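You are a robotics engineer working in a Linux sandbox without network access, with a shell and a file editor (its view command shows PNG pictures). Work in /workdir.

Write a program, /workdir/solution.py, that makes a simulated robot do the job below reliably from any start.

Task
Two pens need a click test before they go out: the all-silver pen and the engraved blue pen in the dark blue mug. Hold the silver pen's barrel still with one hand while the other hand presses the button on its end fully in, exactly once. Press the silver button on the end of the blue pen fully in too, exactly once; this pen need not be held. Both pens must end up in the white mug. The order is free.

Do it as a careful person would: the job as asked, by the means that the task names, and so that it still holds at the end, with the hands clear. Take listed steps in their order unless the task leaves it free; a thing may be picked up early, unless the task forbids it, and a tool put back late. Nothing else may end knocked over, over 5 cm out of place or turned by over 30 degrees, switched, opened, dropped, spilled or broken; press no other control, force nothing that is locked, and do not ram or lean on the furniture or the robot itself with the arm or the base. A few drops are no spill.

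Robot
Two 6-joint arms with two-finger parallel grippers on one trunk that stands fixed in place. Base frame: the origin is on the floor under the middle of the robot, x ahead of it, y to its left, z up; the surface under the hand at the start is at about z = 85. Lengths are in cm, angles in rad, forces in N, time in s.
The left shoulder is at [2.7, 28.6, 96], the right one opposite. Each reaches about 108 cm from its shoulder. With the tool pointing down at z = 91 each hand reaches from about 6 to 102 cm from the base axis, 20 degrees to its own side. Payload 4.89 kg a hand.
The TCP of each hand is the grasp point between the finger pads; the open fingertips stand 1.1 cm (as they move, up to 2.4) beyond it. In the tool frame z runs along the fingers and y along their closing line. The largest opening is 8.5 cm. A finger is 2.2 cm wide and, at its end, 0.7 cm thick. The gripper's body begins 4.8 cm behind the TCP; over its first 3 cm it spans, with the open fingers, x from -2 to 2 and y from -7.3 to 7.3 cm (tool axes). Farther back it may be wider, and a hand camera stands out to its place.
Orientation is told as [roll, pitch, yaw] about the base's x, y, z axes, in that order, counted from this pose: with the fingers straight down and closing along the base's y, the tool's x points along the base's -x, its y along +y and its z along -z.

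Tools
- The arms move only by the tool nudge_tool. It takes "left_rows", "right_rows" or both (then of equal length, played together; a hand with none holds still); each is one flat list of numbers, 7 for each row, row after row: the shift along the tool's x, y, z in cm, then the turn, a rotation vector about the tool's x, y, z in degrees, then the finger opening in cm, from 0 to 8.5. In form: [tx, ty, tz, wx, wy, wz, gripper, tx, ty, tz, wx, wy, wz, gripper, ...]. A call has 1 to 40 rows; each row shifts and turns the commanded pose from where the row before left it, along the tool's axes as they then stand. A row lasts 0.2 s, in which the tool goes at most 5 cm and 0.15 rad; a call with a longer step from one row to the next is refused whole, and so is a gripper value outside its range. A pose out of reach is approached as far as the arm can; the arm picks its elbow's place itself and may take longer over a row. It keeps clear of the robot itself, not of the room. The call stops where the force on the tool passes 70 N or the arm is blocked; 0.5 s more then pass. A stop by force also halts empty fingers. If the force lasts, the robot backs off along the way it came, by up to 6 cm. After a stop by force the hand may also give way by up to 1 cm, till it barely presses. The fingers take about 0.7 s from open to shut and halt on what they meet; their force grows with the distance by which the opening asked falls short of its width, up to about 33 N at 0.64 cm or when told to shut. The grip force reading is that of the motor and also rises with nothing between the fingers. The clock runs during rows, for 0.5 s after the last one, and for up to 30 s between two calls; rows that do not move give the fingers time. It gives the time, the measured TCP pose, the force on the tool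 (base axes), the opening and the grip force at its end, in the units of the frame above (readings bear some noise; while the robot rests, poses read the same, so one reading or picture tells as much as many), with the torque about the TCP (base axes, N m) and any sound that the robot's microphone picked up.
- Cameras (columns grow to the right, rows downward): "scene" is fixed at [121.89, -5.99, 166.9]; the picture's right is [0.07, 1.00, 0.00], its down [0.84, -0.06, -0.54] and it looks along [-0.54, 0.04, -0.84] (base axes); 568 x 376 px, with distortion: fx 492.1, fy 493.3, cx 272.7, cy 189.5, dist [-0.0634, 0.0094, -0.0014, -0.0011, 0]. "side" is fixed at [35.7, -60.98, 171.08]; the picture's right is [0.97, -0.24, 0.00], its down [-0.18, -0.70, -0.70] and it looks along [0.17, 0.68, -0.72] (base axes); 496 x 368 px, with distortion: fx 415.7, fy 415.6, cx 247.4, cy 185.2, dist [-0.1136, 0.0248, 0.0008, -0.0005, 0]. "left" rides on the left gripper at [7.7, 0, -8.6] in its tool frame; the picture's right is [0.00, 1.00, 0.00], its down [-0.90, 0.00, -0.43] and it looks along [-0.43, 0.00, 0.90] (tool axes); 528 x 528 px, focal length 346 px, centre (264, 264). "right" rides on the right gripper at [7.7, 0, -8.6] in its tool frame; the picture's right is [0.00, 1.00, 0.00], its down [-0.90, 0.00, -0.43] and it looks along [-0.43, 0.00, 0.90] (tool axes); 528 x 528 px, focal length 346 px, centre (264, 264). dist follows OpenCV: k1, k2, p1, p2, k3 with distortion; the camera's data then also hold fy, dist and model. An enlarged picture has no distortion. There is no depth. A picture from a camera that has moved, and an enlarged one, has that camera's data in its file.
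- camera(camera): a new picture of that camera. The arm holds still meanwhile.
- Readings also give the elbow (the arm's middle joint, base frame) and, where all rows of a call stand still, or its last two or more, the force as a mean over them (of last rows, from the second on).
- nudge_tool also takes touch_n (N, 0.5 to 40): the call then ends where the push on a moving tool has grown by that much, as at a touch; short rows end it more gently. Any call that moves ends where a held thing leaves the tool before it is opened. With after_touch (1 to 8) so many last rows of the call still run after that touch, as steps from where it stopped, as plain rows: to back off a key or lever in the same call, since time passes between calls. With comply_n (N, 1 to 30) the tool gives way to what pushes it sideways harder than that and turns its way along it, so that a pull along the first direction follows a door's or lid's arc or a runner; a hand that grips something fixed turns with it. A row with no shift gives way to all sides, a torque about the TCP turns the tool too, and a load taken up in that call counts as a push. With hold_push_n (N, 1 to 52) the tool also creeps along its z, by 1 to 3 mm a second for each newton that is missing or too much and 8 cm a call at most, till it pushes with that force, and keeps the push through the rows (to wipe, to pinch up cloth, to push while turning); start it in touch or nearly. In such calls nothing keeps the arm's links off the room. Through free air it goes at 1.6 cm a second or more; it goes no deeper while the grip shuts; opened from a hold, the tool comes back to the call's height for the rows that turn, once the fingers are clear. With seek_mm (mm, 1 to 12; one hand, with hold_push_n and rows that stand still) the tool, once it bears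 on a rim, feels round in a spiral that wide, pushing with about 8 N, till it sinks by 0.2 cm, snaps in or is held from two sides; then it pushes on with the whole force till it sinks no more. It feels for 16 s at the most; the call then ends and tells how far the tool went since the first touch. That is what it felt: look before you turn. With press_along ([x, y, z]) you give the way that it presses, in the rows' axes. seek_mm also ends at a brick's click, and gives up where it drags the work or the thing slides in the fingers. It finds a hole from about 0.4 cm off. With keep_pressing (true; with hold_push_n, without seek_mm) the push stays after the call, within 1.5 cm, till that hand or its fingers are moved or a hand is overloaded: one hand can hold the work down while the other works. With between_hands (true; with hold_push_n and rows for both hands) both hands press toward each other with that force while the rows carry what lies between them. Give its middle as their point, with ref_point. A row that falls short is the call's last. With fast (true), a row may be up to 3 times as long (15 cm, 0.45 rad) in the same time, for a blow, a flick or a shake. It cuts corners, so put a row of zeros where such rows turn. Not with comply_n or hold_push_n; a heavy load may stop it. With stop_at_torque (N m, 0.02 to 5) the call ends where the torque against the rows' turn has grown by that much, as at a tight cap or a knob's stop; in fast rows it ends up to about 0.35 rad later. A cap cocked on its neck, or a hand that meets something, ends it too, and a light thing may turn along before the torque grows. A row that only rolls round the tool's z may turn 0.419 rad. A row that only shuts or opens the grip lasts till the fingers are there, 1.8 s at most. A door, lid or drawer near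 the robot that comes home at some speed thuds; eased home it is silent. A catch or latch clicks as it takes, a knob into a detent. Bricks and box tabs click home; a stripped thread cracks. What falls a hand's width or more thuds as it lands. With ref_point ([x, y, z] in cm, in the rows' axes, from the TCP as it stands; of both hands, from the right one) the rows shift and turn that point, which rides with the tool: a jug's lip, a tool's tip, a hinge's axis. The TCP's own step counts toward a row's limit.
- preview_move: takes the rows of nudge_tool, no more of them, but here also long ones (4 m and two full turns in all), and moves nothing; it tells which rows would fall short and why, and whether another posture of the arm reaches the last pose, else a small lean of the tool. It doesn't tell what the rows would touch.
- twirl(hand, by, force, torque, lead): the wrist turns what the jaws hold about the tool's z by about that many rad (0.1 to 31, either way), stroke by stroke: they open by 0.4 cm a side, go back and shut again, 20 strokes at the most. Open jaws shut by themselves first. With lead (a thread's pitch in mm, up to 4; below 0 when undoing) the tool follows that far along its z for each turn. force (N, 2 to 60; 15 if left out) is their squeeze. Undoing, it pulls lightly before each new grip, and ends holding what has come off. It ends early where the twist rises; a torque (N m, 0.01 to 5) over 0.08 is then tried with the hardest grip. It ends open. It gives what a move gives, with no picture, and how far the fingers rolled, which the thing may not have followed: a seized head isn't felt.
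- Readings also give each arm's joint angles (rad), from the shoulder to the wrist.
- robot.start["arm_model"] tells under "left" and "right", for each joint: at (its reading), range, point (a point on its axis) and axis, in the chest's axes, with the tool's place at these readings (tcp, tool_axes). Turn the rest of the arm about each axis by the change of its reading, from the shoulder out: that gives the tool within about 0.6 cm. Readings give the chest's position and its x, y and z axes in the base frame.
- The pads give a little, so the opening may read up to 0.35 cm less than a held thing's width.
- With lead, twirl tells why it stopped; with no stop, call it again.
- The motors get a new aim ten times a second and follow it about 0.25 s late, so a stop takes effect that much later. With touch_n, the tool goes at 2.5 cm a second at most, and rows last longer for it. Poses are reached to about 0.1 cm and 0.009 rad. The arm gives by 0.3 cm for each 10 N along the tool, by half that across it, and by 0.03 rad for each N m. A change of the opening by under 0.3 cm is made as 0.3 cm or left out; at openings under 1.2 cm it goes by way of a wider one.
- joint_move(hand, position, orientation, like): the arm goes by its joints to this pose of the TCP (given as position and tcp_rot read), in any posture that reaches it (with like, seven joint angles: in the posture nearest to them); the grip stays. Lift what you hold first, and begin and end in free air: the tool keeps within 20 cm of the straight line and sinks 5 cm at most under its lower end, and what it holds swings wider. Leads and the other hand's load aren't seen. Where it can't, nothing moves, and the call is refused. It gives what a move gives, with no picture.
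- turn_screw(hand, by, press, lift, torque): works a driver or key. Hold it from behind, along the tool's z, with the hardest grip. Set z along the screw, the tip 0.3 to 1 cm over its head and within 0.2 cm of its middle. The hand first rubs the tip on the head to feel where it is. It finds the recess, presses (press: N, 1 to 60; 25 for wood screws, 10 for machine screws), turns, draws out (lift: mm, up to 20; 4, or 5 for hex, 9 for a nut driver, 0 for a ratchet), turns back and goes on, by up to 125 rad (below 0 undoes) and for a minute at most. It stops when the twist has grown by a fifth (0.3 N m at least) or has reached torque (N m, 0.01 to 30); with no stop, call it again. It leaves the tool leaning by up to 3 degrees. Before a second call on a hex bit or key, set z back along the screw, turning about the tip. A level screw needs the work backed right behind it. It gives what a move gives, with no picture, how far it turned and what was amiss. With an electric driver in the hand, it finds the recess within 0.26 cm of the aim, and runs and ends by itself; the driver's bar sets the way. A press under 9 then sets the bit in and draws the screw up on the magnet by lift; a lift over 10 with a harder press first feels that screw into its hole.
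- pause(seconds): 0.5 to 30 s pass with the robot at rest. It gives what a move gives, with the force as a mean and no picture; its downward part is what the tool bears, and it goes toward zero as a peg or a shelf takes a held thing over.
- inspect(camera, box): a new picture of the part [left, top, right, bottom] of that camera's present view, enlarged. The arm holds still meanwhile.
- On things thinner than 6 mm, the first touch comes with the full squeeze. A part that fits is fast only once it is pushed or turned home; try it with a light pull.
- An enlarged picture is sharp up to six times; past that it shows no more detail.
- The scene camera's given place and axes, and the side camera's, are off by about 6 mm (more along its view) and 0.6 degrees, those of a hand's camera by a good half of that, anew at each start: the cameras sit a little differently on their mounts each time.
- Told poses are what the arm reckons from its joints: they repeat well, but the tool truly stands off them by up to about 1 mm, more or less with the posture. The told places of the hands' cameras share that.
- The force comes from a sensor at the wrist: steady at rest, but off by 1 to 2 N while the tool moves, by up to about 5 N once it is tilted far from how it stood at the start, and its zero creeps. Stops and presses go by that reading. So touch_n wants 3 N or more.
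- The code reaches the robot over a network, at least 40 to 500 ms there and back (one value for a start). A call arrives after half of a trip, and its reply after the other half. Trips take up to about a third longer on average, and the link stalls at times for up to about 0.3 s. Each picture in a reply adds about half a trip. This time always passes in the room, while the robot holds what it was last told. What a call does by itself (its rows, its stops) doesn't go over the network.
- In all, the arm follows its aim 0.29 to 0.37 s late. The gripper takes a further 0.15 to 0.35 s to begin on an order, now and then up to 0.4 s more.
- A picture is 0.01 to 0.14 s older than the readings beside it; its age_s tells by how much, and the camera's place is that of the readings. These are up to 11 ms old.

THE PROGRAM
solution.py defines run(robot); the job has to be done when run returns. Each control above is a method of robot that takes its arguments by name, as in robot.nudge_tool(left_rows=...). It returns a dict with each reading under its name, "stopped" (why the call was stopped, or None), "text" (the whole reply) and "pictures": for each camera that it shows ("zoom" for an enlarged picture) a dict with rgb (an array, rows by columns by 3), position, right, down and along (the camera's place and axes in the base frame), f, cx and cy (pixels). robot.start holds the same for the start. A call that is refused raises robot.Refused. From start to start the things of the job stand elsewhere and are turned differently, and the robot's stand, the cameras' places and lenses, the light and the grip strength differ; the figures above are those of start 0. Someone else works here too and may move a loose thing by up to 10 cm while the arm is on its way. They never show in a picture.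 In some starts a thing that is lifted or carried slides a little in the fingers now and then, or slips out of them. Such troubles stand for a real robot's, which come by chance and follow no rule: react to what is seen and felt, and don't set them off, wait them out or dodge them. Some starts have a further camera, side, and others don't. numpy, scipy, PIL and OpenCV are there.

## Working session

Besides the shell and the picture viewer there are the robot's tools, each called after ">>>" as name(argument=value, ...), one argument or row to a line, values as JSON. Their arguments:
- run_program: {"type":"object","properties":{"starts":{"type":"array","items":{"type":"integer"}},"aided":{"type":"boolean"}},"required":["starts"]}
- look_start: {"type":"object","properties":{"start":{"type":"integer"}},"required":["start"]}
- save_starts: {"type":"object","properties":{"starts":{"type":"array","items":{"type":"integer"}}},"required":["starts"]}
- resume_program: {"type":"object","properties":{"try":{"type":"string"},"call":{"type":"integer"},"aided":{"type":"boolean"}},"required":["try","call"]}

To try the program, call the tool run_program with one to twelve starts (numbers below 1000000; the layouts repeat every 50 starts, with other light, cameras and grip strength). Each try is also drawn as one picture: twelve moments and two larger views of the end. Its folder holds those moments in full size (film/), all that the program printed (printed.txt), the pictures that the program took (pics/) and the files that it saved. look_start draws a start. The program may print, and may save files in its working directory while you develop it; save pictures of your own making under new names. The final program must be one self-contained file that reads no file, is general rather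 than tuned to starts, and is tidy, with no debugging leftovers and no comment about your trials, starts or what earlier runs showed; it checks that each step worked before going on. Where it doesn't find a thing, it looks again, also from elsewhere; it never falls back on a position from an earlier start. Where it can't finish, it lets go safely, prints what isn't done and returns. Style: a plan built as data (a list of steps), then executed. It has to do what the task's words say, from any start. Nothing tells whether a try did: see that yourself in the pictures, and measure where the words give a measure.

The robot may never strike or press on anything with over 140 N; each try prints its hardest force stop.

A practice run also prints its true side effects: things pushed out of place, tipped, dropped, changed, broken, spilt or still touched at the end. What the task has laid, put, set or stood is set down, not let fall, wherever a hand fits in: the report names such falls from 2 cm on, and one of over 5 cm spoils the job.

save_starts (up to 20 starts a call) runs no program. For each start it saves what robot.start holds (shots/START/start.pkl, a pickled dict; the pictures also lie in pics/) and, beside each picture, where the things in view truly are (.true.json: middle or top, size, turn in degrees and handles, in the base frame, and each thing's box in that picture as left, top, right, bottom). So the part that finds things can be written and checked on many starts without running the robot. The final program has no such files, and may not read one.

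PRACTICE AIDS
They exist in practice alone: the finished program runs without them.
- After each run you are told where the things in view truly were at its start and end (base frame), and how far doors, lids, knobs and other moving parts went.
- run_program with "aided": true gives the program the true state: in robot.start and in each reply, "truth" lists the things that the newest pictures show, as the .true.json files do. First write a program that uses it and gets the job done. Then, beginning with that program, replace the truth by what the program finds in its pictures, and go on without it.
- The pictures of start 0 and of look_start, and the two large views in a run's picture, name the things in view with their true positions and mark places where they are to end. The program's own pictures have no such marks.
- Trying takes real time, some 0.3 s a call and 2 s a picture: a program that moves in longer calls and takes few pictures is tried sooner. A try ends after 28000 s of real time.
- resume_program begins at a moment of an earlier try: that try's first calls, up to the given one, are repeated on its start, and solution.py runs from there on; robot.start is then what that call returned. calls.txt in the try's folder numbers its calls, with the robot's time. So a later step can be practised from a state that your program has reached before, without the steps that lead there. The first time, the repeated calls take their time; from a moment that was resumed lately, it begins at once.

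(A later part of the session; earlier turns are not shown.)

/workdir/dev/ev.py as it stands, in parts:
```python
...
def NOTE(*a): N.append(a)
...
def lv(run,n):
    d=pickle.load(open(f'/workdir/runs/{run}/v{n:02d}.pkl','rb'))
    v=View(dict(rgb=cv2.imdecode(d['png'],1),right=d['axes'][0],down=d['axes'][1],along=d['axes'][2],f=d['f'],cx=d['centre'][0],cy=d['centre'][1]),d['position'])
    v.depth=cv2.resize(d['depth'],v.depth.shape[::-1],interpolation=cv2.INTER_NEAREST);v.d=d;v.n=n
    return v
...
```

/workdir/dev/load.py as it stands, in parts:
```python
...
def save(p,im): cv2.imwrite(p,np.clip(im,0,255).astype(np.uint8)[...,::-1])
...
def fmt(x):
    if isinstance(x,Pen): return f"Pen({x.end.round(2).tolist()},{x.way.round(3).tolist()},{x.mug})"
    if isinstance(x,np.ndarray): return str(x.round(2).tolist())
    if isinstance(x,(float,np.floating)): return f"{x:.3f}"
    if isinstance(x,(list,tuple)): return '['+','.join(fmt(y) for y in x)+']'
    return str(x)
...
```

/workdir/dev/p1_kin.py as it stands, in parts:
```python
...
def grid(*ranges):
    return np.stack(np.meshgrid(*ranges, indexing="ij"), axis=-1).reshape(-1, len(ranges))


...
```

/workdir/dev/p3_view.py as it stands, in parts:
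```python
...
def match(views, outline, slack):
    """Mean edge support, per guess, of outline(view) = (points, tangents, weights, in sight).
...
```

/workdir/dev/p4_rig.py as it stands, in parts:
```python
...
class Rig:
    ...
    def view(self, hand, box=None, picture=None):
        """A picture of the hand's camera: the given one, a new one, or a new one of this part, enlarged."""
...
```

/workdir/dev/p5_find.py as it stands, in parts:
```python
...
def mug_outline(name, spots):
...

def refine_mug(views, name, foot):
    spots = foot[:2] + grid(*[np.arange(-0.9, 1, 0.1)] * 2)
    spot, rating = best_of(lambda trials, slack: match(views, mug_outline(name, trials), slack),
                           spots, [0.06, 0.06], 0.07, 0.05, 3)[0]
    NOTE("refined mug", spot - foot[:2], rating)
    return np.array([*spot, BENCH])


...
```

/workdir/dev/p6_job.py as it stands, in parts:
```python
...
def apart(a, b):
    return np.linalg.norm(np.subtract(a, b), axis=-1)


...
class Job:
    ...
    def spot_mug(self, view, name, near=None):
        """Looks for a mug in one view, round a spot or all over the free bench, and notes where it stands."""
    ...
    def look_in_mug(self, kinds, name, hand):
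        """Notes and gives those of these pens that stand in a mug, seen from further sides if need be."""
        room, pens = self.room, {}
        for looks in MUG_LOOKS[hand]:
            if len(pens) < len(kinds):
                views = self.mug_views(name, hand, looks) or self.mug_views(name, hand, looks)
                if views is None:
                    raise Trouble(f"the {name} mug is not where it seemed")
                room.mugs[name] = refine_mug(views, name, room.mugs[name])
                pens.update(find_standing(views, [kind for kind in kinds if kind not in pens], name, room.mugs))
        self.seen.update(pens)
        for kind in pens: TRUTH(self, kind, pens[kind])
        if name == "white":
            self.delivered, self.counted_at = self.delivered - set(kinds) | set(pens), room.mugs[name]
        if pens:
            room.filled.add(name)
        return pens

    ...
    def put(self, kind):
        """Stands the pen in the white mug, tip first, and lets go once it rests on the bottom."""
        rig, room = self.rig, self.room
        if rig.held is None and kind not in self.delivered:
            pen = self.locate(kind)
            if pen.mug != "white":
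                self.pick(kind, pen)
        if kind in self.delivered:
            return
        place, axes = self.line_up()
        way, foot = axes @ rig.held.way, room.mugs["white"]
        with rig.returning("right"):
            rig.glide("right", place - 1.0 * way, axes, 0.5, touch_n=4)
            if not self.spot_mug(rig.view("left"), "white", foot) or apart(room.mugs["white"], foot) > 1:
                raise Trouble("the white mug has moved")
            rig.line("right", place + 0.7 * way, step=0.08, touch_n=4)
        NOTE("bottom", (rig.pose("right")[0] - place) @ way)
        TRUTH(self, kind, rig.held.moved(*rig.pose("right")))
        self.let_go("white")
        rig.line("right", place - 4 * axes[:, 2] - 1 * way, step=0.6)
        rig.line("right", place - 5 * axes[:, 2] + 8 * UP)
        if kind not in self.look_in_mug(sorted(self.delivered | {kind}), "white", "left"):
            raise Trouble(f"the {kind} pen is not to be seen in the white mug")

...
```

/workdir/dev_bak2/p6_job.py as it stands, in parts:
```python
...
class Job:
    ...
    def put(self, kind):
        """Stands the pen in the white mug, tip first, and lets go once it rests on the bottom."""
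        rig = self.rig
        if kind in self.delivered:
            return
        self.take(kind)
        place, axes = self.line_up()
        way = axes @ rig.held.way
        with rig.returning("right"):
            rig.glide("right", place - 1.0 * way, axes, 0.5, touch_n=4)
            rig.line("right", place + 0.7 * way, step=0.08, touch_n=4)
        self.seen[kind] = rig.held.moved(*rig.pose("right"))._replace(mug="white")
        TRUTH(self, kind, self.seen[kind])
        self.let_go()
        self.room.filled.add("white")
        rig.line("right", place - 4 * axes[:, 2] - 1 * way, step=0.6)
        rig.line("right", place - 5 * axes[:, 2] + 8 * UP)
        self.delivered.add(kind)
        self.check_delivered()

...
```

```bash
cd /workdir/runs; for s in 4 5 6 7 8 2; do echo == $s; grep -B6 "white mug has moved'" 014_start$s/log.txt | grep -E "^mug|VIEW" | head -6; done; grep -h "^slid\|^insertion\|^bottom" 014_start*/log.txt | head -70
```

```text
== 4
   VIEW 32 left [42.55, -0.32, 120.21] [0.41, -0.71, -0.58] f 346
mug white [48.1, -25.13] 0.111 [116.55000305175781, 108.16000366210938, 114.33000183105469] 117.000
mug white [52.88, -16.94] 0.105 [89.69000244140625, 82.31999969482422, 88.5] 117.000
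mug white [52.88, -16.94] 0.104 [89.5999984741211, 82.20999908447266, 88.22000122070312] 117.000
mug white [53.61, -19.01] 0.065 [84.41999816894531, 76.05999755859375, 81.7300033569336] 117.000
   VIEW 37 left [37.02, -4.31, 120.35] [0.58, -0.58, -0.57] f 346
== 5
   VIEW 18 left [36.75, 8.94, 120.33] [0.58, -0.58, -0.57] f 346
mug white [55.36, -9.99] 0.211 [66.1500015258789, 60.72999954223633, 66.58000183105469] 90.000
mug white [50.76, -4.15] 0.091 [101.02999877929688, 96.47000122070312, 106.72000122070312] 90.000
mug white [48.06, -21.83] 0.077 [92.73999786376953, 89.58999633789062, 102.52999877929688] 90.000
mug white [48.05, -21.84] 0.077 [92.73999786376953, 89.58000183105469, 102.44000244140625] 90.000
   VIEW 41 left [32.58, 2.87, 120.43] [0.72, -0.4, -0.57] f 346
== 6
   VIEW 32 left [22.98, -17.26, 124.6] [0.71, -0.01, -0.71] f 346
mug white [56.56, -29.66] 0.143 [123.63999938964844, 113.80999755859375, 113.55000305175781] 85.000
mug white [50.18, -17.68] 0.132 [144.0399932861328, 127.73999786376953, 128.4199981689453] 85.000
mug white [52.71, -29.38] 0.112 [127.69999694824219, 115.55000305175781, 116.55000305175781] 85.000
mug white [41.59, -17.41] 0.095 [103.80999755859375, 92.12999725341797, 92.87999725341797] 85.000
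   VIEW 37 left [22.97, -17.92, 124.52] [0.71, 0.0, -0.71] f 346
== 7
   VIEW 32 left [26.5, -22.91, 120.3] [0.71, -0.41, -0.57] f 346
mug white [55.34, -38.22] 0.154 [106.30999755859375, 96.8499984741211, 101.80000305175781] 71.000
mug white [39.59, -38.29] 0.123 [78.68000030517578, 69.87000274658203, 74.88999938964844] 71.000
mug white [38.15, -37.61] 0.115 [79.80000305175781, 70.62000274658203, 75.47000122070312] 71.000
mug white [54.92, -29.66] 0.095 [110.08999633789062, 100.79000091552734, 106.44000244140625] 71.000
   VIEW 37 left [25.31, -24.83, 120.55] [0.74, -0.35, -0.58] f 346
== 8
   VIEW 32 left [33.68, 11.18, 120.43] [0.57, -0.58, -0.58] f 346
mug white [48.19, -1.51] 0.121 [94.19000244140625, 84.6500015258789, 89.48999786376953] 87.000
mug white [46.29, -3.46] 0.115 [76.20999908447266, 68.9000015258789, 75.94999694824219] 87.000
mug white [55.62, -8.19] 0.106 [107.56999969482422, 92.44999694824219, 100.1500015258789] 87.000
mug white [55.63, -0.34] 0.104 [154.3000030517578, 131.67999267578125, 137.5800018310547] 87.000
== 2
slid [0.03, -0.0, -0.17] [0.0, 0.01, 0.01]
insertion 0.650 0.400
bottom 0.015
slid [0.11, -0.05, 0.12] [0.0, -0.02, -0.02]
slid [0.09, -0.08, -0.01] [0.0, -0.01, 0.02]
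insertion 1.722 1.302
bottom -0.065
slid [0.11, -0.01, -0.37] [0.0, 0.02, 0.02]
insertion 0.150 0.150
bottom -0.124
slid [-0.19, 0.02, -0.08] [0.0, -0.0, 0.01]
slid [0.15, -0.1, 0.15] [0.0, 0.01, -0.01]
insertion 3.506 3.374
slid [-0.07, -0.01, -0.16] [0.0, -0.02, 0.01]
insertion 3.484 3.393
slid [-0.1, 0.03, -0.01] [0.0, -0.0, -0.0]
insertion 2.738 2.738
slid [0.07, 0.02, 0.12] [-0.0, 0.01, -0.0]
insertion 2.821 2.821
slid [0.04, 0.01, -0.08] [-0.0, 0.01, 0.01]
insertion 3.006 3.006
slid [0.09, 0.01, -0.68] [0.01, -0.01, 0.06]
insertion 0.150 0.150
slid [0.07, 0.05, 0.08] [-0.0, 0.0, -0.01]
insertion 0.150 0.150
bottom -0.115
slid [0.01, 0.11, -0.31] [0.0, -0.01, 0.05]
slid [-0.06, -0.09, 0.27] [-0.0, -0.0, -0.01]
insertion 2.583 2.329
slid [0.05, 0.06, -0.01] [0.0, -0.01, -0.0]
insertion 2.726 2.368
bottom -0.361
slid [-0.16, 0.04, -0.52] [0.0, 0.01, 0.03]
insertion 0.400 0.400
bottom 0.010
slid [-0.0, -0.11, -0.26] [0.0, -0.0, 0.02]
slid [0.11, 0.04, 0.09] [0.0, -0.02, -0.01]
insertion 2.920 2.920
slid [0.01, 0.0, -0.01] [-0.0, 0.0, -0.01]
insertion 2.939 2.939
slid [0.0, 0.0, -0.02] [0.0, -0.0, 0.0]
insertion 3.028 2.992
slid [-0.06, -0.04, 0.03] [-0.0, 0.01, -0.0]
insertion 2.568 2.568
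slid [0.02, 0.01, -0.03] [-0.0, 0.0, 0.0]
insertion 2.662 2.662
slid [-0.3, 0.02, 0.16] [-0.0, -0.02, -0.0]
insertion 0.150 0.150
bottom 0.182
slid [0.02, -0.0, 0.0] [0.0, 0.01, 0.02]
slid [-0.06, 0.06, 0.06] [-0.0, -0.02, -0.03]
insertion 2.724 1.891
slid [-0.08, -0.05, 0.01] [-0.0, 0.01, 0.0]
insertion 2.450 1.573
slid [0.01, 0.0, -0.01] [0.0, -0.01, 0.0]
insertion 2.414 1.598
slid [0.02, -0.0, -0.02] [-0.0, 0.0, 0.0]
insertion 4.131 2.245
slid [-0.01, -0.01, -0.02] [0.0, 0.0, 0.01]
insertion 2.431 1.608
slid [-0.2, 0.01, 0.28] [-0.0, -0.0, -0.01]
insertion 0.150 0.150
bottom 0.215
slid [-0.06, 0.05, 0.17] [0.0, -0.01, -0.01]
slid [0.06, 0.01, -0.07] [0.0, -0.01, 0.01]
insertion 5.502 5.502
slid [-0.0, -0.05, 0.04] [-0.0, 0.01, 0.0]
slid [-0.0, 0.1, -0.03] [0.0, -0.0, 0.0]
insertion 4.977 4.977
bottom 0.070
```

```bash
cd /workdir/dev; python - <<'EOF'
exec(open('ev.py').read())
ims=[]
for run,n in (('014_start4',31),('014_start4',32),('014_start5',18),('014_start6',32),('014_start7',32),('014_start8',32)):
    v=lv(run,n);im=255*(v.rgb/255)**.7
    im[...,0]=np.where(v.depth<900,im[...,0]*.6+100,im[...,0])
    ims.append(cv2.resize(im,(400,400)))
save('/workdir/v/f.png',np.vstack([np.hstack(ims[:3]),np.hstack(ims[3:])]))
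EOF
```

```text
(no output)
```

View /workdir/v/f.png

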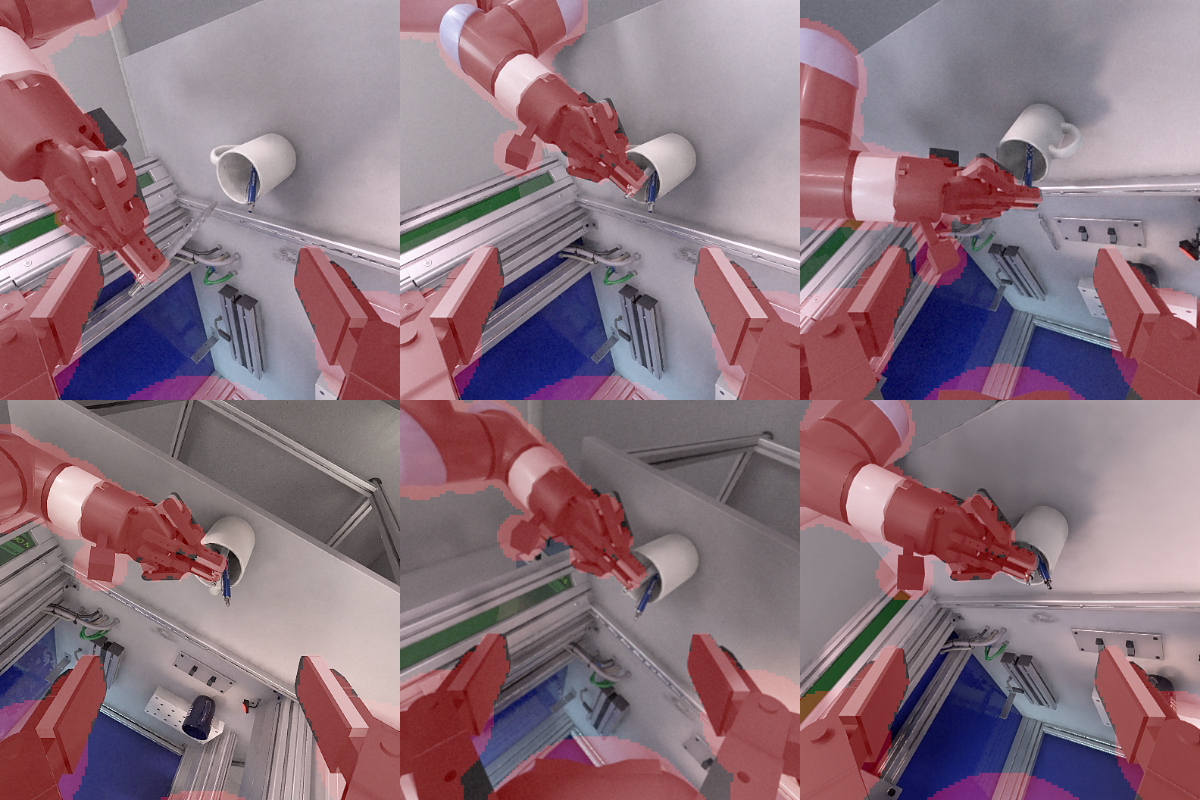

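```bash
cd /workdir/dev; python - <<'EOF'
exec(open('ev.py').read())
import re
for d in sorted(glob.glob('/workdir/runs/014*')):
    L=open(d+'/log.txt').read().split('\n');run=os.path.basename(d)
    for i,l in enumerate(L):
        if l.startswith('insertion'):
            j=next(k for k in range(i,len(L)) if 'VIEW' in L[k]);n=int(L[j].split()[1])
            v=lv(run,n);foot=v.d['mugs']['white']
            sp=foot[:2]+grid(*[np.arange(-10,10.1,.25)]*2);dd=np.linalg.norm(sp-foot[:2],axis=1)
            r=match([v],mug_outline('white',sp),0.1)
            print(run,n,fmt(r[dd<.4].max()),fmt(r[dd>1.5].max()),fmt(np.percentile(r[dd>1.5],99)))
EOF
```

```text
014_start2 18 0.513 0.196 0.101
014_start2 32 0.418 0.198 0.099
014_start4 18 0.344 0.168 0.081
014_start4 32 0.325 0.164 0.092
014_start4 37 0.311 0.194 0.086
014_start4 42 0.184 0.181 0.097
014_start4 47 0.297 0.198 0.082
014_start4 52 0.295 0.210 0.087
014_start5 18 0.273 0.197 0.073
014_start5 23 0.289 0.157 0.077
014_start5 41 0.310 0.177 0.088
014_start5 46 0.288 0.183 0.078
014_start6 18 0.398 0.197 0.091
014_start6 32 0.303 0.184 0.086
014_start6 37 0.269 0.162 0.084
014_start6 42 0.272 0.144 0.087
014_start6 47 0.312 0.156 0.097
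014_start6 52 0.273 0.196 0.096
014_start7 18 0.337 0.168 0.082
014_start7 32 0.260 0.166 0.096
014_start7 37 0.309 0.202 0.093
014_start7 42 0.314 0.174 0.091
014_start7 47 0.281 0.177 0.099
014_start7 52 0.304 0.211 0.093
014_start8 18 0.338 0.173 0.096
014_start8 32 0.318 0.174 0.100
014_start8 41 0.348 0.175 0.092
```

```bash
cd /workdir/dev; python - <<'EOF'
s=open('p5_find.py').read()
s=s.replace('''def refine_mug(''','''def mug_stays(view, name, foot):
    """Whether a mug, though partly hidden, still shows at its place."""
    spots = foot[:2] + grid(*[(-0.25, 0, 0.25)] * 2)
    NOTE("stays", match([view], mug_outline(name, spots), 0.1).max())
    return match([view], mug_outline(name, spots), 0.1).max() > 0.13


def refine_mug(''',1)
open('p5_find.py','w').write(s)
s=open('p6_job.py').read()
s=s.replace('''            if not self.spot_mug(rig.view("left"), "white", foot) or apart(room.mugs["white"], foot) > 1:
''','''            if not mug_stays(rig.view("left"), "white", room.mugs["white"]):
''',1).replace('''        way, foot = axes @ rig.held.way, room.mugs["white"]
''','''        way = axes @ rig.held.way
''',1)
open('p6_job.py','w').write(s)
EOF
```

```text
(no output)
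```

>>> run_program(
  starts=[13,14,15,16,17,18,19,20],
  aided=true,
)

```text
start 13: the program ran to its end; ended at 448 s after 197 calls; force stops 0; side effects: none; picture: runs/015_start13/film.png
truly, at the start (base frame, cm): blank ballpoint pen middle [83.7, -13.1, 85.7], turned 90.0 degrees; pen button middle [76.8, -13.1, 85.5], slid to -0.0 (shut 0.0, open 0.5); mug middle [44.5, -22.7, 89.7], turned 43.0 degrees; pen button middle [97.1, 1.6, 97.0], slid to -0.0 (shut 0.0, open 0.5); engraved ballpoint pen middle [95.1, 4.3, 91.1], turned 31.0 degrees; narrow hinged door middle [62.9, -49.9, 132.1], turned to 125.0 degrees (shut 0.0, open 127.0); blank ballpoint pen middle [69.9, 35.4, 86.2], turned 90.0 degrees; blank ballpoint pen middle [69.9, 38.6, 86.2], turned -90.0 degrees; pen tray middle [70.5, 40.0, 85.5], turned -90.0 degrees; blank ballpoint pen middle [69.9, 41.4, 86.2], turned 90.0 degrees
truly, at the end (base frame, cm): blank ballpoint pen middle [45.2, -23.4, 91.5], turned 156.0 degrees; pen button middle [44.3, -20.5, 97.6], slid to -0.0 (shut 0.0, open 0.5); mug middle [44.6, -22.7, 89.7], turned 43.0 degrees; pen button middle [44.4, -19.7, 96.6], slid to -0.0 (shut 0.0, open 0.5); engraved ballpoint pen middle [42.7, -23.2, 91.0], turned -26.0 degrees; narrow hinged door middle [62.9, -49.9, 132.1], turned to 125.0 degrees (shut 0.0, open 127.0)
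truly, parts that move: pen button slides from 0 (shut) to 5 (open) mm: -0 at the start, -0 to 5 on the way, -0 at the end; narrow hinged door turns from 0 (shut) to 127 (open) degrees: 125 at the start, 125 to 125 on the way, 125 at the end; side hatch slides from 0 (shut) to 289 (open) mm: 289 at the start, 289 to 289 on the way, 289 at the end; start button slides from 0 (shut) to 5 (open) mm: -0 at the start, -0 to -0 on the way, -0 at the end
clicks 2 cpu 55 ['put the silver pen in the white mug: the silver pen is not to be seen in the white mug', 'Both pens stand in the white mug; 2 clicks were heard.']

start 14: the program ran to its end; ended at 379 s after 174 calls; force stops 0; side effects: none; picture: runs/015_start14/film.png
truly, at the start (base frame, cm): blank ballpoint pen middle [83.7, -13.2, 85.7], turned 90.0 degrees; mug middle [58.1, -19.3, 89.7], turned -134.0 degrees; engraved ballpoint pen middle [95.1, 4.3, 91.1], turned 31.0 degrees; narrow hinged door middle [62.9, -49.9, 132.1], turned to 125.0 degrees (shut 0.0, open 127.0)
truly, at the end (base frame, cm): blank ballpoint pen middle [58.4, -16.8, 91.3], turned 33.0 degrees; pen button middle [60.8, -13.9, 97.0], slid to -0.0 (shut 0.0, open 0.5); mug middle [58.1, -19.3, 89.7], turned -134.0 degrees; pen button middle [61.6, -14.3, 96.6], slid to -0.0 (shut 0.0, open 0.5); engraved ballpoint pen middle [59.7, -17.9, 91.1], turned 47.0 degrees; narrow hinged door middle [62.9, -49.9, 132.1], turned to 125.0 degrees (shut 0.0, open 127.0)
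truly, parts that move: narrow hinged door turns from 0 (shut) to 127 (open) degrees: 125 at the start, 125 to 125 on the way, 125 at the end; side hatch slides from 0 (shut) to 289 (open) mm: 289 at the start, 289 to 289 on the way, 289 at the end; pen button slides from 0 (shut) to 5 (open) mm: -0 at the start, -0 to 5 on the way, -0 at the end; start button slides from 0 (shut) to 5 (open) mm: -0 at the start, -0 to -0 on the way, -0 at the end
clicks 2 cpu 41 ['Both pens stand in the white mug; 2 clicks were heard.']

start 15: the program ran to its end; ended at 377 s after 179 calls; force stops 0; side effects: none; picture: runs/015_start15/film.png
truly, at the start (base frame, cm): blank ballpoint pen middle [83.7, -23.1, 85.7], turned 90.0 degrees; mug middle [40.0, -15.5, 89.7], turned 79.0 degrees; engraved ballpoint pen middle [95.1, -5.7, 91.1], turned 31.0 degrees; narrow hinged door middle [62.9, -59.9, 132.1], turned to 125.0 degrees (shut 0.0, open 127.0)
truly, at the end (base frame, cm): blank ballpoint pen middle [38.9, -16.6, 91.0], turned -157.0 degrees; pen button middle [39.0, -12.9, 96.8], slid to -0.0 (shut 0.0, open 0.5); mug middle [40.0, -15.5, 89.7], turned 79.0 degrees; pen button middle [44.0, -18.2, 96.6], slid to -0.0 (shut 0.0, open 0.5); engraved ballpoint pen middle [40.2, -17.2, 90.9], turned 87.0 degrees; narrow hinged door middle [62.9, -59.9, 132.1], turned to 125.0 degrees (shut 0.0, open 127.0)
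truly, parts that move: narrow hinged door turns from 0 (shut) to 127 (open) degrees: 125 at the start, 125 to 125 on the way, 125 at the end; side hatch slides from 0 (shut) to 289 (open) mm: 289 at the start, 289 to 289 on the way, 289 at the end; pen button slides from 0 (shut) to 5 (open) mm: -0 at the start, -0 to 5 on the way, -0 at the end; emergency stop slides from 0 (shut) to 8 (open) mm: 0 at the start, 0 to 0 on the way, 0 at the end; start button slides from 0 (shut) to 5 (open) mm: -0 at the start, -0 to -0 on the way, -0 at the end
clicks 2 cpu 41 ['Both pens stand in the white mug; 2 clicks were heard.']

start 16: the program ran to its end; ended at 433 s after 184 calls; force stops 0; side effects: none; picture: runs/015_start16/film.png
truly, at the start (base frame, cm): blank ballpoint pen middle [83.7, -23.1, 85.7], turned 90.0 degrees; mug middle [55.1, -40.6, 89.7], turned -46.0 degrees; pen button middle [97.1, -8.4, 97.0], slid to -0.0 (shut 0.0, open 0.5); engraved ballpoint pen middle [95.1, -5.7, 91.1], turned 31.0 degrees; narrow hinged door middle [62.9, -59.9, 132.1], turned to 125.0 degrees (shut 0.0, open 127.0); blank ballpoint pen middle [69.9, 25.4, 86.2], turned 90.0 degrees; blank ballpoint pen middle [69.9, 28.6, 86.2], turned -90.0 degrees
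truly, at the end (base frame, cm): blank ballpoint pen middle [53.6, -38.6, 91.1], turned 12.0 degrees; pen button middle [56.7, -35.9, 96.6], slid to -0.0 (shut 0.0, open 0.5); mug middle [55.1, -40.6, 89.7], turned -46.0 degrees; pen button middle [57.4, -36.6, 96.6], slid to -0.0 (shut 0.0, open 0.5); engraved ballpoint pen middle [54.7, -39.6, 91.1], turned 62.0 degrees; narrow hinged door middle [62.9, -59.9, 132.1], turned to 125.0 degrees (shut 0.0, open 127.0)
truly, parts that move: pen button slides from 0 (shut) to 5 (open) mm: -0 at the start, -0 to 5 on the way, -0 at the end; narrow hinged door turns from 0 (shut) to 127 (open) degrees: 125 at the start, 125 to 125 on the way, 125 at the end; side hatch slides from 0 (shut) to 289 (open) mm: 289 at the start, 289 to 289 on the way, 289 at the end; emergency stop slides from 0 (shut) to 8 (open) mm: 0 at the start, 0 to 0 on the way, 0 at the end; start button slides from 0 (shut) to 5 (open) mm: -0 at the start, -0 to -0 on the way, -0 at the end
clicks 2 cpu 49 ['Both pens stand in the white mug; 2 clicks were heard.']

start 17: the program ran to its end; ended at 387 s after 176 calls; force stops 0; side effects: none; picture: runs/015_start17/film.png
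truly, at the start (base frame, cm): blank ballpoint pen middle [83.7, -13.2, 85.7], turned 90.0 degrees; mug middle [46.3, -0.7, 89.7], turned 21.0 degrees; engraved ballpoint pen middle [95.1, 4.3, 91.1], turned 31.0 degrees; narrow hinged door middle [62.9, -49.9, 132.1], turned to 125.0 degrees (shut 0.0, open 127.0)
truly, at the end (base frame, cm): blank ballpoint pen middle [43.5, -1.0, 91.2], turned 153.0 degrees; pen button middle [43.0, 2.8, 96.8], slid to -0.0 (shut 0.0, open 0.5); mug middle [46.3, -0.7, 89.7], turned 21.0 degrees; pen button middle [49.0, -1.5, 96.6], slid to -0.0 (shut 0.0, open 0.5); engraved ballpoint pen middle [45.0, -1.4, 91.0], turned 83.0 degrees; narrow hinged door middle [62.9, -49.9, 132.1], turned to 125.0 degrees (shut 0.0, open 127.0)
truly, parts that move: narrow hinged door turns from 0 (shut) to 127 (open) degrees: 125 at the start, 125 to 125 on the way, 125 at the end; side hatch slides from 0 (shut) to 289 (open) mm: 289 at the start, 289 to 289 on the way, 289 at the end; pen button slides from 0 (shut) to 5 (open) mm: -0 at the start, -0 to 5 on the way, -0 at the end; emergency stop slides from 0 (shut) to 8 (open) mm: 0 at the start, 0 to 0 on the way, 0 at the end; start button slides from 0 (shut) to 5 (open) mm: -0 at the start, -0 to -0 on the way, -0 at the end
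clicks 2 cpu 41 ['Both pens stand in the white mug; 2 clicks were heard.']

start 18: the program ran to its end; ended at 379 s after 183 calls; force stops 0; side effects: none; picture: runs/015_start18/film.png
truly, at the start (base frame, cm): blank ballpoint pen middle [83.7, -18.2, 85.7], turned 90.0 degrees; mug middle [53.6, -33.9, 89.7], turned 95.0 degrees; engraved ballpoint pen middle [95.1, -0.7, 91.1], turned 31.0 degrees; narrow hinged door middle [62.9, -54.9, 132.1], turned to 125.0 degrees (shut 0.0, open 127.0)
truly, at the end (base frame, cm): blank ballpoint pen middle [53.6, -34.9, 91.1], turned 102.0 degrees; pen button middle [56.5, -32.3, 96.7], slid to -0.0 (shut 0.0, open 0.5); mug middle [53.6, -33.9, 89.7], turned 95.0 degrees; pen button middle [57.2, -33.0, 96.5], slid to -0.0 (shut 0.0, open 0.5); engraved ballpoint pen middle [54.1, -35.7, 91.1], turned 54.0 degrees; narrow hinged door middle [62.9, -54.9, 132.1], turned to 125.0 degrees (shut 0.0, open 127.0)
truly, parts that move: narrow hinged door turns from 0 (shut) to 127 (open) degrees: 125 at the start, 125 to 125 on the way, 125 at the end; side hatch slides from 0 (shut) to 289 (open) mm: 289 at the start, 289 to 289 on the way, 289 at the end; pen button slides from 0 (shut) to 5 (open) mm: -0 at the start, -0 to 5 on the way, -0 at the end; start button slides from 0 (shut) to 5 (open) mm: -0 at the start, -0 to -0 on the way, -0 at the end
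clicks 2 cpu 48 ['Both pens stand in the white mug; 2 clicks were heard.']

start 19: the program ran to its end; ended at 352 s after 175 calls; force stops 0; side effects: none; picture: runs/015_start19/film.png
truly, at the start (base frame, cm): blank ballpoint pen middle [73.7, -8.1, 85.7], turned 90.0 degrees; pen button middle [66.8, -8.1, 85.5], slid to -0.0 (shut 0.0, open 0.5); mug middle [39.2, -19.2, 89.7], turned -156.0 degrees; pen button middle [87.1, 6.6, 97.0], slid to -0.0 (shut 0.0, open 0.5); engraved ballpoint pen middle [85.1, 9.3, 91.1], turned 31.0 degrees; narrow hinged door middle [52.9, -44.9, 132.1], turned to 125.0 degrees (shut 0.0, open 127.0); side hatch middle [84.9, 24.3, 133.6], slid to 28.9 (shut 0.0, open 28.9)
truly, at the end (base frame, cm): blank ballpoint pen middle [40.1, -18.4, 91.1], turned 172.0 degrees; pen button middle [38.6, -14.7, 96.7], slid to -0.0 (shut 0.0, open 0.5); mug middle [39.2, -19.2, 89.7], turned -156.0 degrees; pen button middle [44.2, -21.2, 96.6], slid to -0.0 (shut 0.0, open 0.5); engraved ballpoint pen middle [41.1, -18.6, 91.1], turned 22.0 degrees; narrow hinged door middle [52.9, -44.9, 132.1], turned to 125.0 degrees (shut 0.0, open 127.0); blank ballpoint pen middle [59.9, 40.4, 86.2], turned 90.0 degrees
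truly, parts that move: pen button slides from 0 (shut) to 5 (open) mm: -0 at the start, -0 to 5 on the way, -0 at the end; narrow hinged door turns from 0 (shut) to 127 (open) degrees: 125 at the start, 125 to 125 on the way, 125 at the end; side hatch slides from 0 (shut) to 289 (open) mm: 289 at the start, 289 to 289 on the way, 289 at the end; start button slides from 0 (shut) to 5 (open) mm: -0 at the start, -0 to -0 on the way, -0 at the end
clicks 2 cpu 42 ['Both pens stand in the white mug; 2 clicks were heard.']

start 20: the program ran to its end; ended at 390 s after 179 calls; force stops 0; side effects: none; picture: runs/015_start20/film.png
truly, at the start (base frame, cm): blank ballpoint pen middle [83.7, -18.1, 85.7], turned 90.0 degrees; mug middle [40.3, -35.5, 89.7], turned 26.0 degrees; pen button middle [97.1, -3.4, 97.0], slid to -0.0 (shut 0.0, open 0.5); engraved ballpoint pen middle [95.1, -0.7, 91.1], turned 31.0 degrees; narrow hinged door middle [62.9, -54.9, 132.1], turned to 125.0 degrees (shut 0.0, open 127.0)
truly, at the end (base frame, cm): blank ballpoint pen middle [40.0, -35.9, 91.3], turned 48.0 degrees; pen button middle [40.1, -32.2, 97.0], slid to -0.0 (shut 0.0, open 0.5); mug middle [40.3, -35.5, 89.7], turned 26.0 degrees; pen button middle [39.3, -31.9, 96.6], slid to -0.0 (shut 0.0, open 0.5); engraved ballpoint pen middle [38.3, -35.9, 91.1], turned 72.0 degrees; narrow hinged door middle [62.9, -54.9, 132.1], turned to 125.0 degrees (shut 0.0, open 127.0)
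truly, parts that move: pen button slides from 0 (shut) to 5 (open) mm: -0 at the start, -0 to 5 on the way, -0 at the end; narrow hinged door turns from 0 (shut) to 127 (open) degrees: 125 at the start, 125 to 125 on the way, 125 at the end; side hatch slides from 0 (shut) to 289 (open) mm: 289 at the start, 289 to 289 on the way, 289 at the end; emergency stop slides from 0 (shut) to 8 (open) mm: 0 at the start, 0 to 0 on the way, 0 at the end; start button slides from 0 (shut) to 5 (open) mm: -0 at the start, -0 to -0 on the way, -0 at the end
clicks 2 cpu 47 ['Both pens stand in the white mug; 2 clicks were heard.']
```

```bash
cd /workdir/runs; for d in 015_start*; do echo "== $d"; grep -E "^standing|^kind|^stays|^bottom|^insertion|^confirm|^held|^grasp" $d/log.txt | sed -E 's/Pen\(.*\)//' | tr '\n' ';' | sed 's/standing /st /g;s/insertion/ins/g'; echo; done
```

```text
== 015_start13
st blue  0.402;kind 2.980;confirm  0.502;st blue  0.458;kind 2.865;grasp depth 0.900 -10.000 25.000;confirm  0.473;held  [0.703,0.702,0.690];ins 0.400 0.400;stays 0.347;bottom -0.156;st white  0.450;kind 2.200;kind 1.002;kind 1.001;kind 1.002;kind 1.005;kind 1.005;kind 1.005;kind 1.005;held  [0.730,0.730,0.486];held  [0.645,0.677,0.459];ins 3.564 3.564;stays 0.395;bottom -0.334;st white  0.252;st white  0.276;st white  0.353;kind 0.965;st white  0.367;kind 2.575;
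== 015_start14
st blue  0.407;kind 2.962;confirm  0.558;st blue  0.464;kind 2.908;grasp depth 0.800 -5.000 25.000;confirm  0.463;held  [0.730,0.752,0.731];ins 0.150 0.150;stays 0.342;bottom 0.115;st white  0.459;kind 2.103;kind 1.053;kind 1.054;kind 1.053;kind 1.077;kind 1.076;held  [0.755,0.755,0.524];held  [0.701,0.701,0.478];ins 3.401 3.401;stays 0.299;bottom 0.116;st white  0.448;kind 0.984;st white  0.414;kind 1.951;
== 015_start15
st blue  0.404;kind 2.709;confirm  0.501;st blue  0.453;kind 2.730;grasp depth 0.700 -5.000 25.000;confirm  0.511;held  [0.845,0.729,0.716];ins 0.733 0.650;stays 0.359;bottom 0.182;st white  0.491;kind 2.487;kind 0.971;kind 0.971;kind 0.992;kind 0.992;kind 0.992;held  [0.700,0.700,0.545];held  [0.266,0.444,0.352];ins 4.372 4.221;stays 0.488;bottom -7.376;st white  0.520;kind 2.428;st white  0.422;kind 0.956;
== 015_start16
st blue  0.416;kind 2.622;confirm  0.513;st blue  0.362;kind 2.537;grasp depth 0.800 10.000 25.000;confirm  0.456;held  [0.627,0.639,0.627];ins 0.150 0.150;stays 0.437;bottom 0.276;st white  0.411;kind 2.381;kind 0.969;kind 0.970;kind 0.988;kind 0.988;kind 0.988;kind 0.988;held  [0.641,0.641,0.482];held  [0.691,0.692,0.432];ins 2.952 2.952;stays 0.355;bottom 0.009;st white  0.410;kind 0.946;st white  0.418;kind 2.511;
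== 015_start17
st blue  0.452;kind 2.579;confirm  0.494;st blue  0.478;kind 2.537;grasp depth 0.500 15.000 25.000;confirm  0.459;held  [0.819,0.819,0.668];ins 0.483 0.400;stays 0.324;bottom -0.024;st white  0.528;kind 2.440;kind 0.987;kind 0.988;kind 0.987;kind 0.987;held  [0.656,0.656,0.495];held  [0.655,0.384,0.387];ins 9.385 9.385;stays 0.313;bottom 0.050;st white  0.481;kind 2.433;st white  0.413;kind 0.905;
== 015_start18
st blue  0.409;kind 2.736;confirm  0.510;st blue  0.419;kind 2.772;grasp depth 0.500 5.000 25.000;confirm  0.460;held  [0.643,0.643,0.520];ins 0.150 0.150;stays 0.306;bottom 0.190;st white  0.428;kind 2.352;kind 1.004;kind 1.004;kind 0.999;kind 0.999;kind 0.999;kind 0.999;held  [0.667,0.537,0.537];held  [0.680,0.471,0.429];ins 2.918 2.918;stays 0.296;bottom -0.003;st white  0.405;kind 0.927;st white  0.381;kind 2.117;
== 015_start19
st blue  0.427;kind 2.827;confirm  0.554;st blue  0.444;kind 2.820;grasp depth 0.700 -10.000 25.000;confirm  0.464;held  [0.747,0.747,0.723];ins 0.983 0.650;stays 0.367;bottom 0.488;st white  0.329;kind 2.509;kind 1.040;kind 1.040;kind 1.039;kind 1.063;kind 1.062;kind 1.063;kind 1.063;held  [0.589,0.589,0.335];held  [0.538,0.334,0.328];ins 3.568 3.568;stays 0.296;bottom 0.046;st white  0.402;kind 0.949;st white  0.319;kind 2.379;
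== 015_start20
st blue  0.397;kind 2.841;confirm  0.465;st blue  0.475;kind 2.820;grasp depth 0.900 -15.000 25.000;confirm  0.465;held  [0.590,0.490,0.548];ins 1.547 1.547;stays 0.467;bottom 0.572;st white  0.402;kind 1.873;kind 1.006;kind 1.007;kind 1.007;kind 1.022;kind 1.022;kind 1.022;held  [0.721,0.721,0.515];held  [0.622,0.627,0.420];ins 2.298 2.298;stays 0.439;bottom -0.015;st white  0.327;kind 2.102;st white  0.297;kind 0.850;
```

```bash
cd /workdir/runs; grep -n -A60 "^stays" 015_start13/log.txt | tail -62 | cut -c1-190 | grep -v "^[0-9]*-   [lr] t\|mug white" | head -50
```

```text
--
245:stays 0.395
247-bottom -0.334
248-   TRUTH silver centre err [-0.14, 0.12, 0.4] button err [0.03, -0.02, 0.41] along -0.407 tilt err 2.040
254-   VIEW 33 left [40.86, -9.72, 115.73] [0.1, -0.57, -0.82] f 346
256-   VIEW 34 left [40.86, -9.72, 115.73] [0.1, -0.57, -0.82] f 912
258-   VIEW 35 left [28.07, -24.07, 115.74] [0.57, 0.01, -0.82] f 346
260-   VIEW 36 left [28.07, -24.07, 115.74] [0.57, 0.01, -0.82] f 931
261-refined mug [-0.48, 0.05] 0.320
262-standing white Pen([44.4, -19.59, 97.7],[-0.125, -0.473, -0.872],white) 0.252
264-   VIEW 37 left [28.83, -12.28, 109.79] [0.59, -0.49, -0.64] f 346
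266-   VIEW 38 left [28.83, -12.28, 109.79] [0.59, -0.49, -0.64] f 860
268-   VIEW 39 left [48.49, -15.72, 116.3] [-0.21, -0.36, -0.91] f 346
270-   VIEW 40 left [48.49, -15.72, 116.3] [-0.21, -0.36, -0.91] f 844
271-refined mug [-0.03, -0.02] 0.378
272-standing white Pen([44.39, -20.27, 98.08],[0.129, -0.426, -0.895],white) 0.276
273-   TROUBLE 1 ('the silver pen is not to be seen in the white mug',)
274-Could not put the silver pen in the white mug this time: the silver pen is not to be seen in the white mug
275-STEP put the silver pen in the white mug
279-   VIEW 41 right [29.85, -21.59, 114.03] [0.57, -0.1, -0.82] f 346
281-   VIEW 42 right [29.85, -21.59, 114.03] [0.57, -0.1, -0.82] f 844
283-   VIEW 43 right [30.69, -36.41, 105.89] [0.59, 0.6, -0.54] f 346
285-   VIEW 44 right [30.69, -36.41, 105.89] [0.59, 0.6, -0.54] f 748
286-refined mug [-0.12, 0.03] 0.347
287-standing white Pen([44.5, -19.96, 98.01],[0.092, -0.438, -0.894],white) 0.353
288-kind 0.965
289-   TRUTH silver centre err [-0.02, 0.2, -0.11] button err [0.25, 0.3, -0.08] along -0.027 tilt err 1.488
290-STEP see that both pens stand in the white mug
293-   VIEW 45 right [29.6, -21.52, 114.09] [0.56, -0.1, -0.82] f 346
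295-   VIEW 46 right [29.6, -21.52, 114.09] [0.56, -0.1, -0.82] f 844
297-   VIEW 47 right [30.61, -36.23, 105.86] [0.6, 0.59, -0.54] f 346
299-   VIEW 48 right [30.61, -36.23, 105.86] [0.6, 0.59, -0.54] f 742
300-refined mug [-0.09, 0.03] 0.355
301-standing white Pen([44.68, -19.26, 97.01],[-0.213, -0.528, -0.822],white) 0.367
302-kind 2.575
303-   TRUTH blue centre err [0.4, 0.03, -0.07] button err [0.16, 0.15, -0.04] along -0.076 tilt err 0.219
304-STEP take the hands clear
```

```bash
cd /workdir/runs; awk '/STEP put the silver/{f=1} f' 015_start15/log.txt | cut -c1-210 | head -40; cd ../dev; python - <<'EOF'
exec(open('ev.py').read())
ims=[]
for n in (27,28,29,30,31,32):
    v=lv('015_start15',n);im=255*(v.rgb/255)**.7
    ims.append(cv2.resize(im,(400,400)))
save('/workdir/v/f.png',np.vstack([np.hstack(ims[:3]),np.hstack(ims[3:])]))
EOF
```

```text
STEP put the silver pen in the white mug
   l t 295.0 [35.99, 24.01, 120.01] F [0.6, -0.5, -0.1] op 0.0 21.5  
   r t 298.3 [47.23, -16.98, 110.86] F [1.3, -0.6, -0.8] op 0.96 26.9  
   r t 301.3 [37.53, -20.65, 112.64] F [2.1, -3.8, 0.0] op 0.96 26.6  
   l t 303.5 [35.99, 24.01, 120.0] F [0.8, -0.3, 0.0] op 8.53 0.0  
   l t 308.7 [30.96, -19.75, 121.23] F [0.8, -0.3, 0.5] op 8.53 0.0  
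   r t 310.3 [38.44, -24.49, 112.88] F [2.0, -3.6, 0.2] op 0.96 26.6  
   VIEW 28 left [21.82, -22.05, 128.22] [0.55, 0.14, -0.82] f 556
   r t 312.1 [37.57, -20.61, 112.64] F [1.2, -4.2, 0.2] op 0.96 26.9  
   VIEW 29 left [21.81, -22.04, 128.22] [0.55, 0.14, -0.82] f 556
   VIEW 30 right [38.73, -29.17, 120.59] [-0.18, 0.87, -0.46] f 814
held Pen([36.74, -18.8, 115.33],[0.093, 0.004, -0.996],None) [0.266,0.444,0.352]
slid [-0.08, 0.01, -0.19] [-0.0, 0.0, 0.03]
   TRUTH silver centre err [-0.17, 0.13, -0.03] button err [-0.01, -0.09, -0.01] along 0.012 tilt err 1.047
   VIEW 31 left [21.81, -22.04, 128.22] [0.55, 0.14, -0.82] f 346
mug white [39.64, -17.37] 0.499 [205.8699951171875, 185.0800018310547, 186.4199981689453] 100.000
   r t 316.9 [37.46, -20.56, 112.78] F [1.9, -3.8, 0.2] op 0.96 26.8  
insertion 4.372 4.221
   r t 321.6 [38.29, -20.87, 104.12] F [1.8, -3.5, 0.1] op 0.96 26.8  
   VIEW 32 left [21.81, -22.04, 128.22] [0.55, 0.14, -0.82] f 346
stays 0.488
   r t 330.6 [38.29, -20.87, 104.13] F [1.4, -3.4, 0.5] op 0.96 26.7  
   r t 339.5 [38.29, -20.87, 104.13] F [1.9, -3.5, 0.7] op 0.96 27.0  
   r t 344.5 [38.29, -20.87, 104.13] F [1.5, -3.6, 0.8] op 0.96 26.9  
bottom -7.376
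   TRUTH silver centre err [-0.22, 0.22, 0.3] button err [-0.1, 0.01, 0.31] along -0.324 tilt err 1.249
   r t 346.8 [38.3, -20.87, 104.13] F [1.3, -3.2, 1.0] op 2.36 0.1  
   r t 347.8 [38.3, -20.87, 104.13] F [1.3, -3.1, 0.9] op 2.36 0.1  
   r t 349.1 [38.3, -20.87, 104.13] F [1.5, -3.2, 1.0] op 2.36 0.1  
   r t 354.3 [48.0, -32.05, 119.97] F [0.1, -0.1, -0.4] op 2.36 0.1  
   l t 358.2 [40.42, -11.23, 108.56] F [0.1, -0.3, 0.2] op 8.53 0.3  
   VIEW 33 left [36.96, -2.62, 115.78] [0.11, -0.56, -0.82] f 346
mug white [39.62, -17.35] 0.493 [198.41000366210938, 180.5399932861328, 181.05999755859375] 104.000
   VIEW 34 left [36.96, -2.62, 115.78] [0.11, -0.56, -0.82] f 921
   l t 362.3 [34.18, -17.47, 108.82] F [0.4, 0.2, -0.3] op 8.53 0.0  
   VIEW 35 left [24.72, -17.37, 115.8] [0.57, -0.0, -0.82] f 346
mug white [39.63, -17.36] 0.409 [208.22999572753906, 185.39999389648438, 187.99000549316406] 107.000
   VIEW 36 left [24.72, -17.37, 115.8] [0.57, -0.0, -0.82] f 921
refined mug [0.01, 0.0] 0.440
standing white Pen([44.27, -18.24, 96.97],[-0.557, 0.165, -0.814],white) 0.520
```

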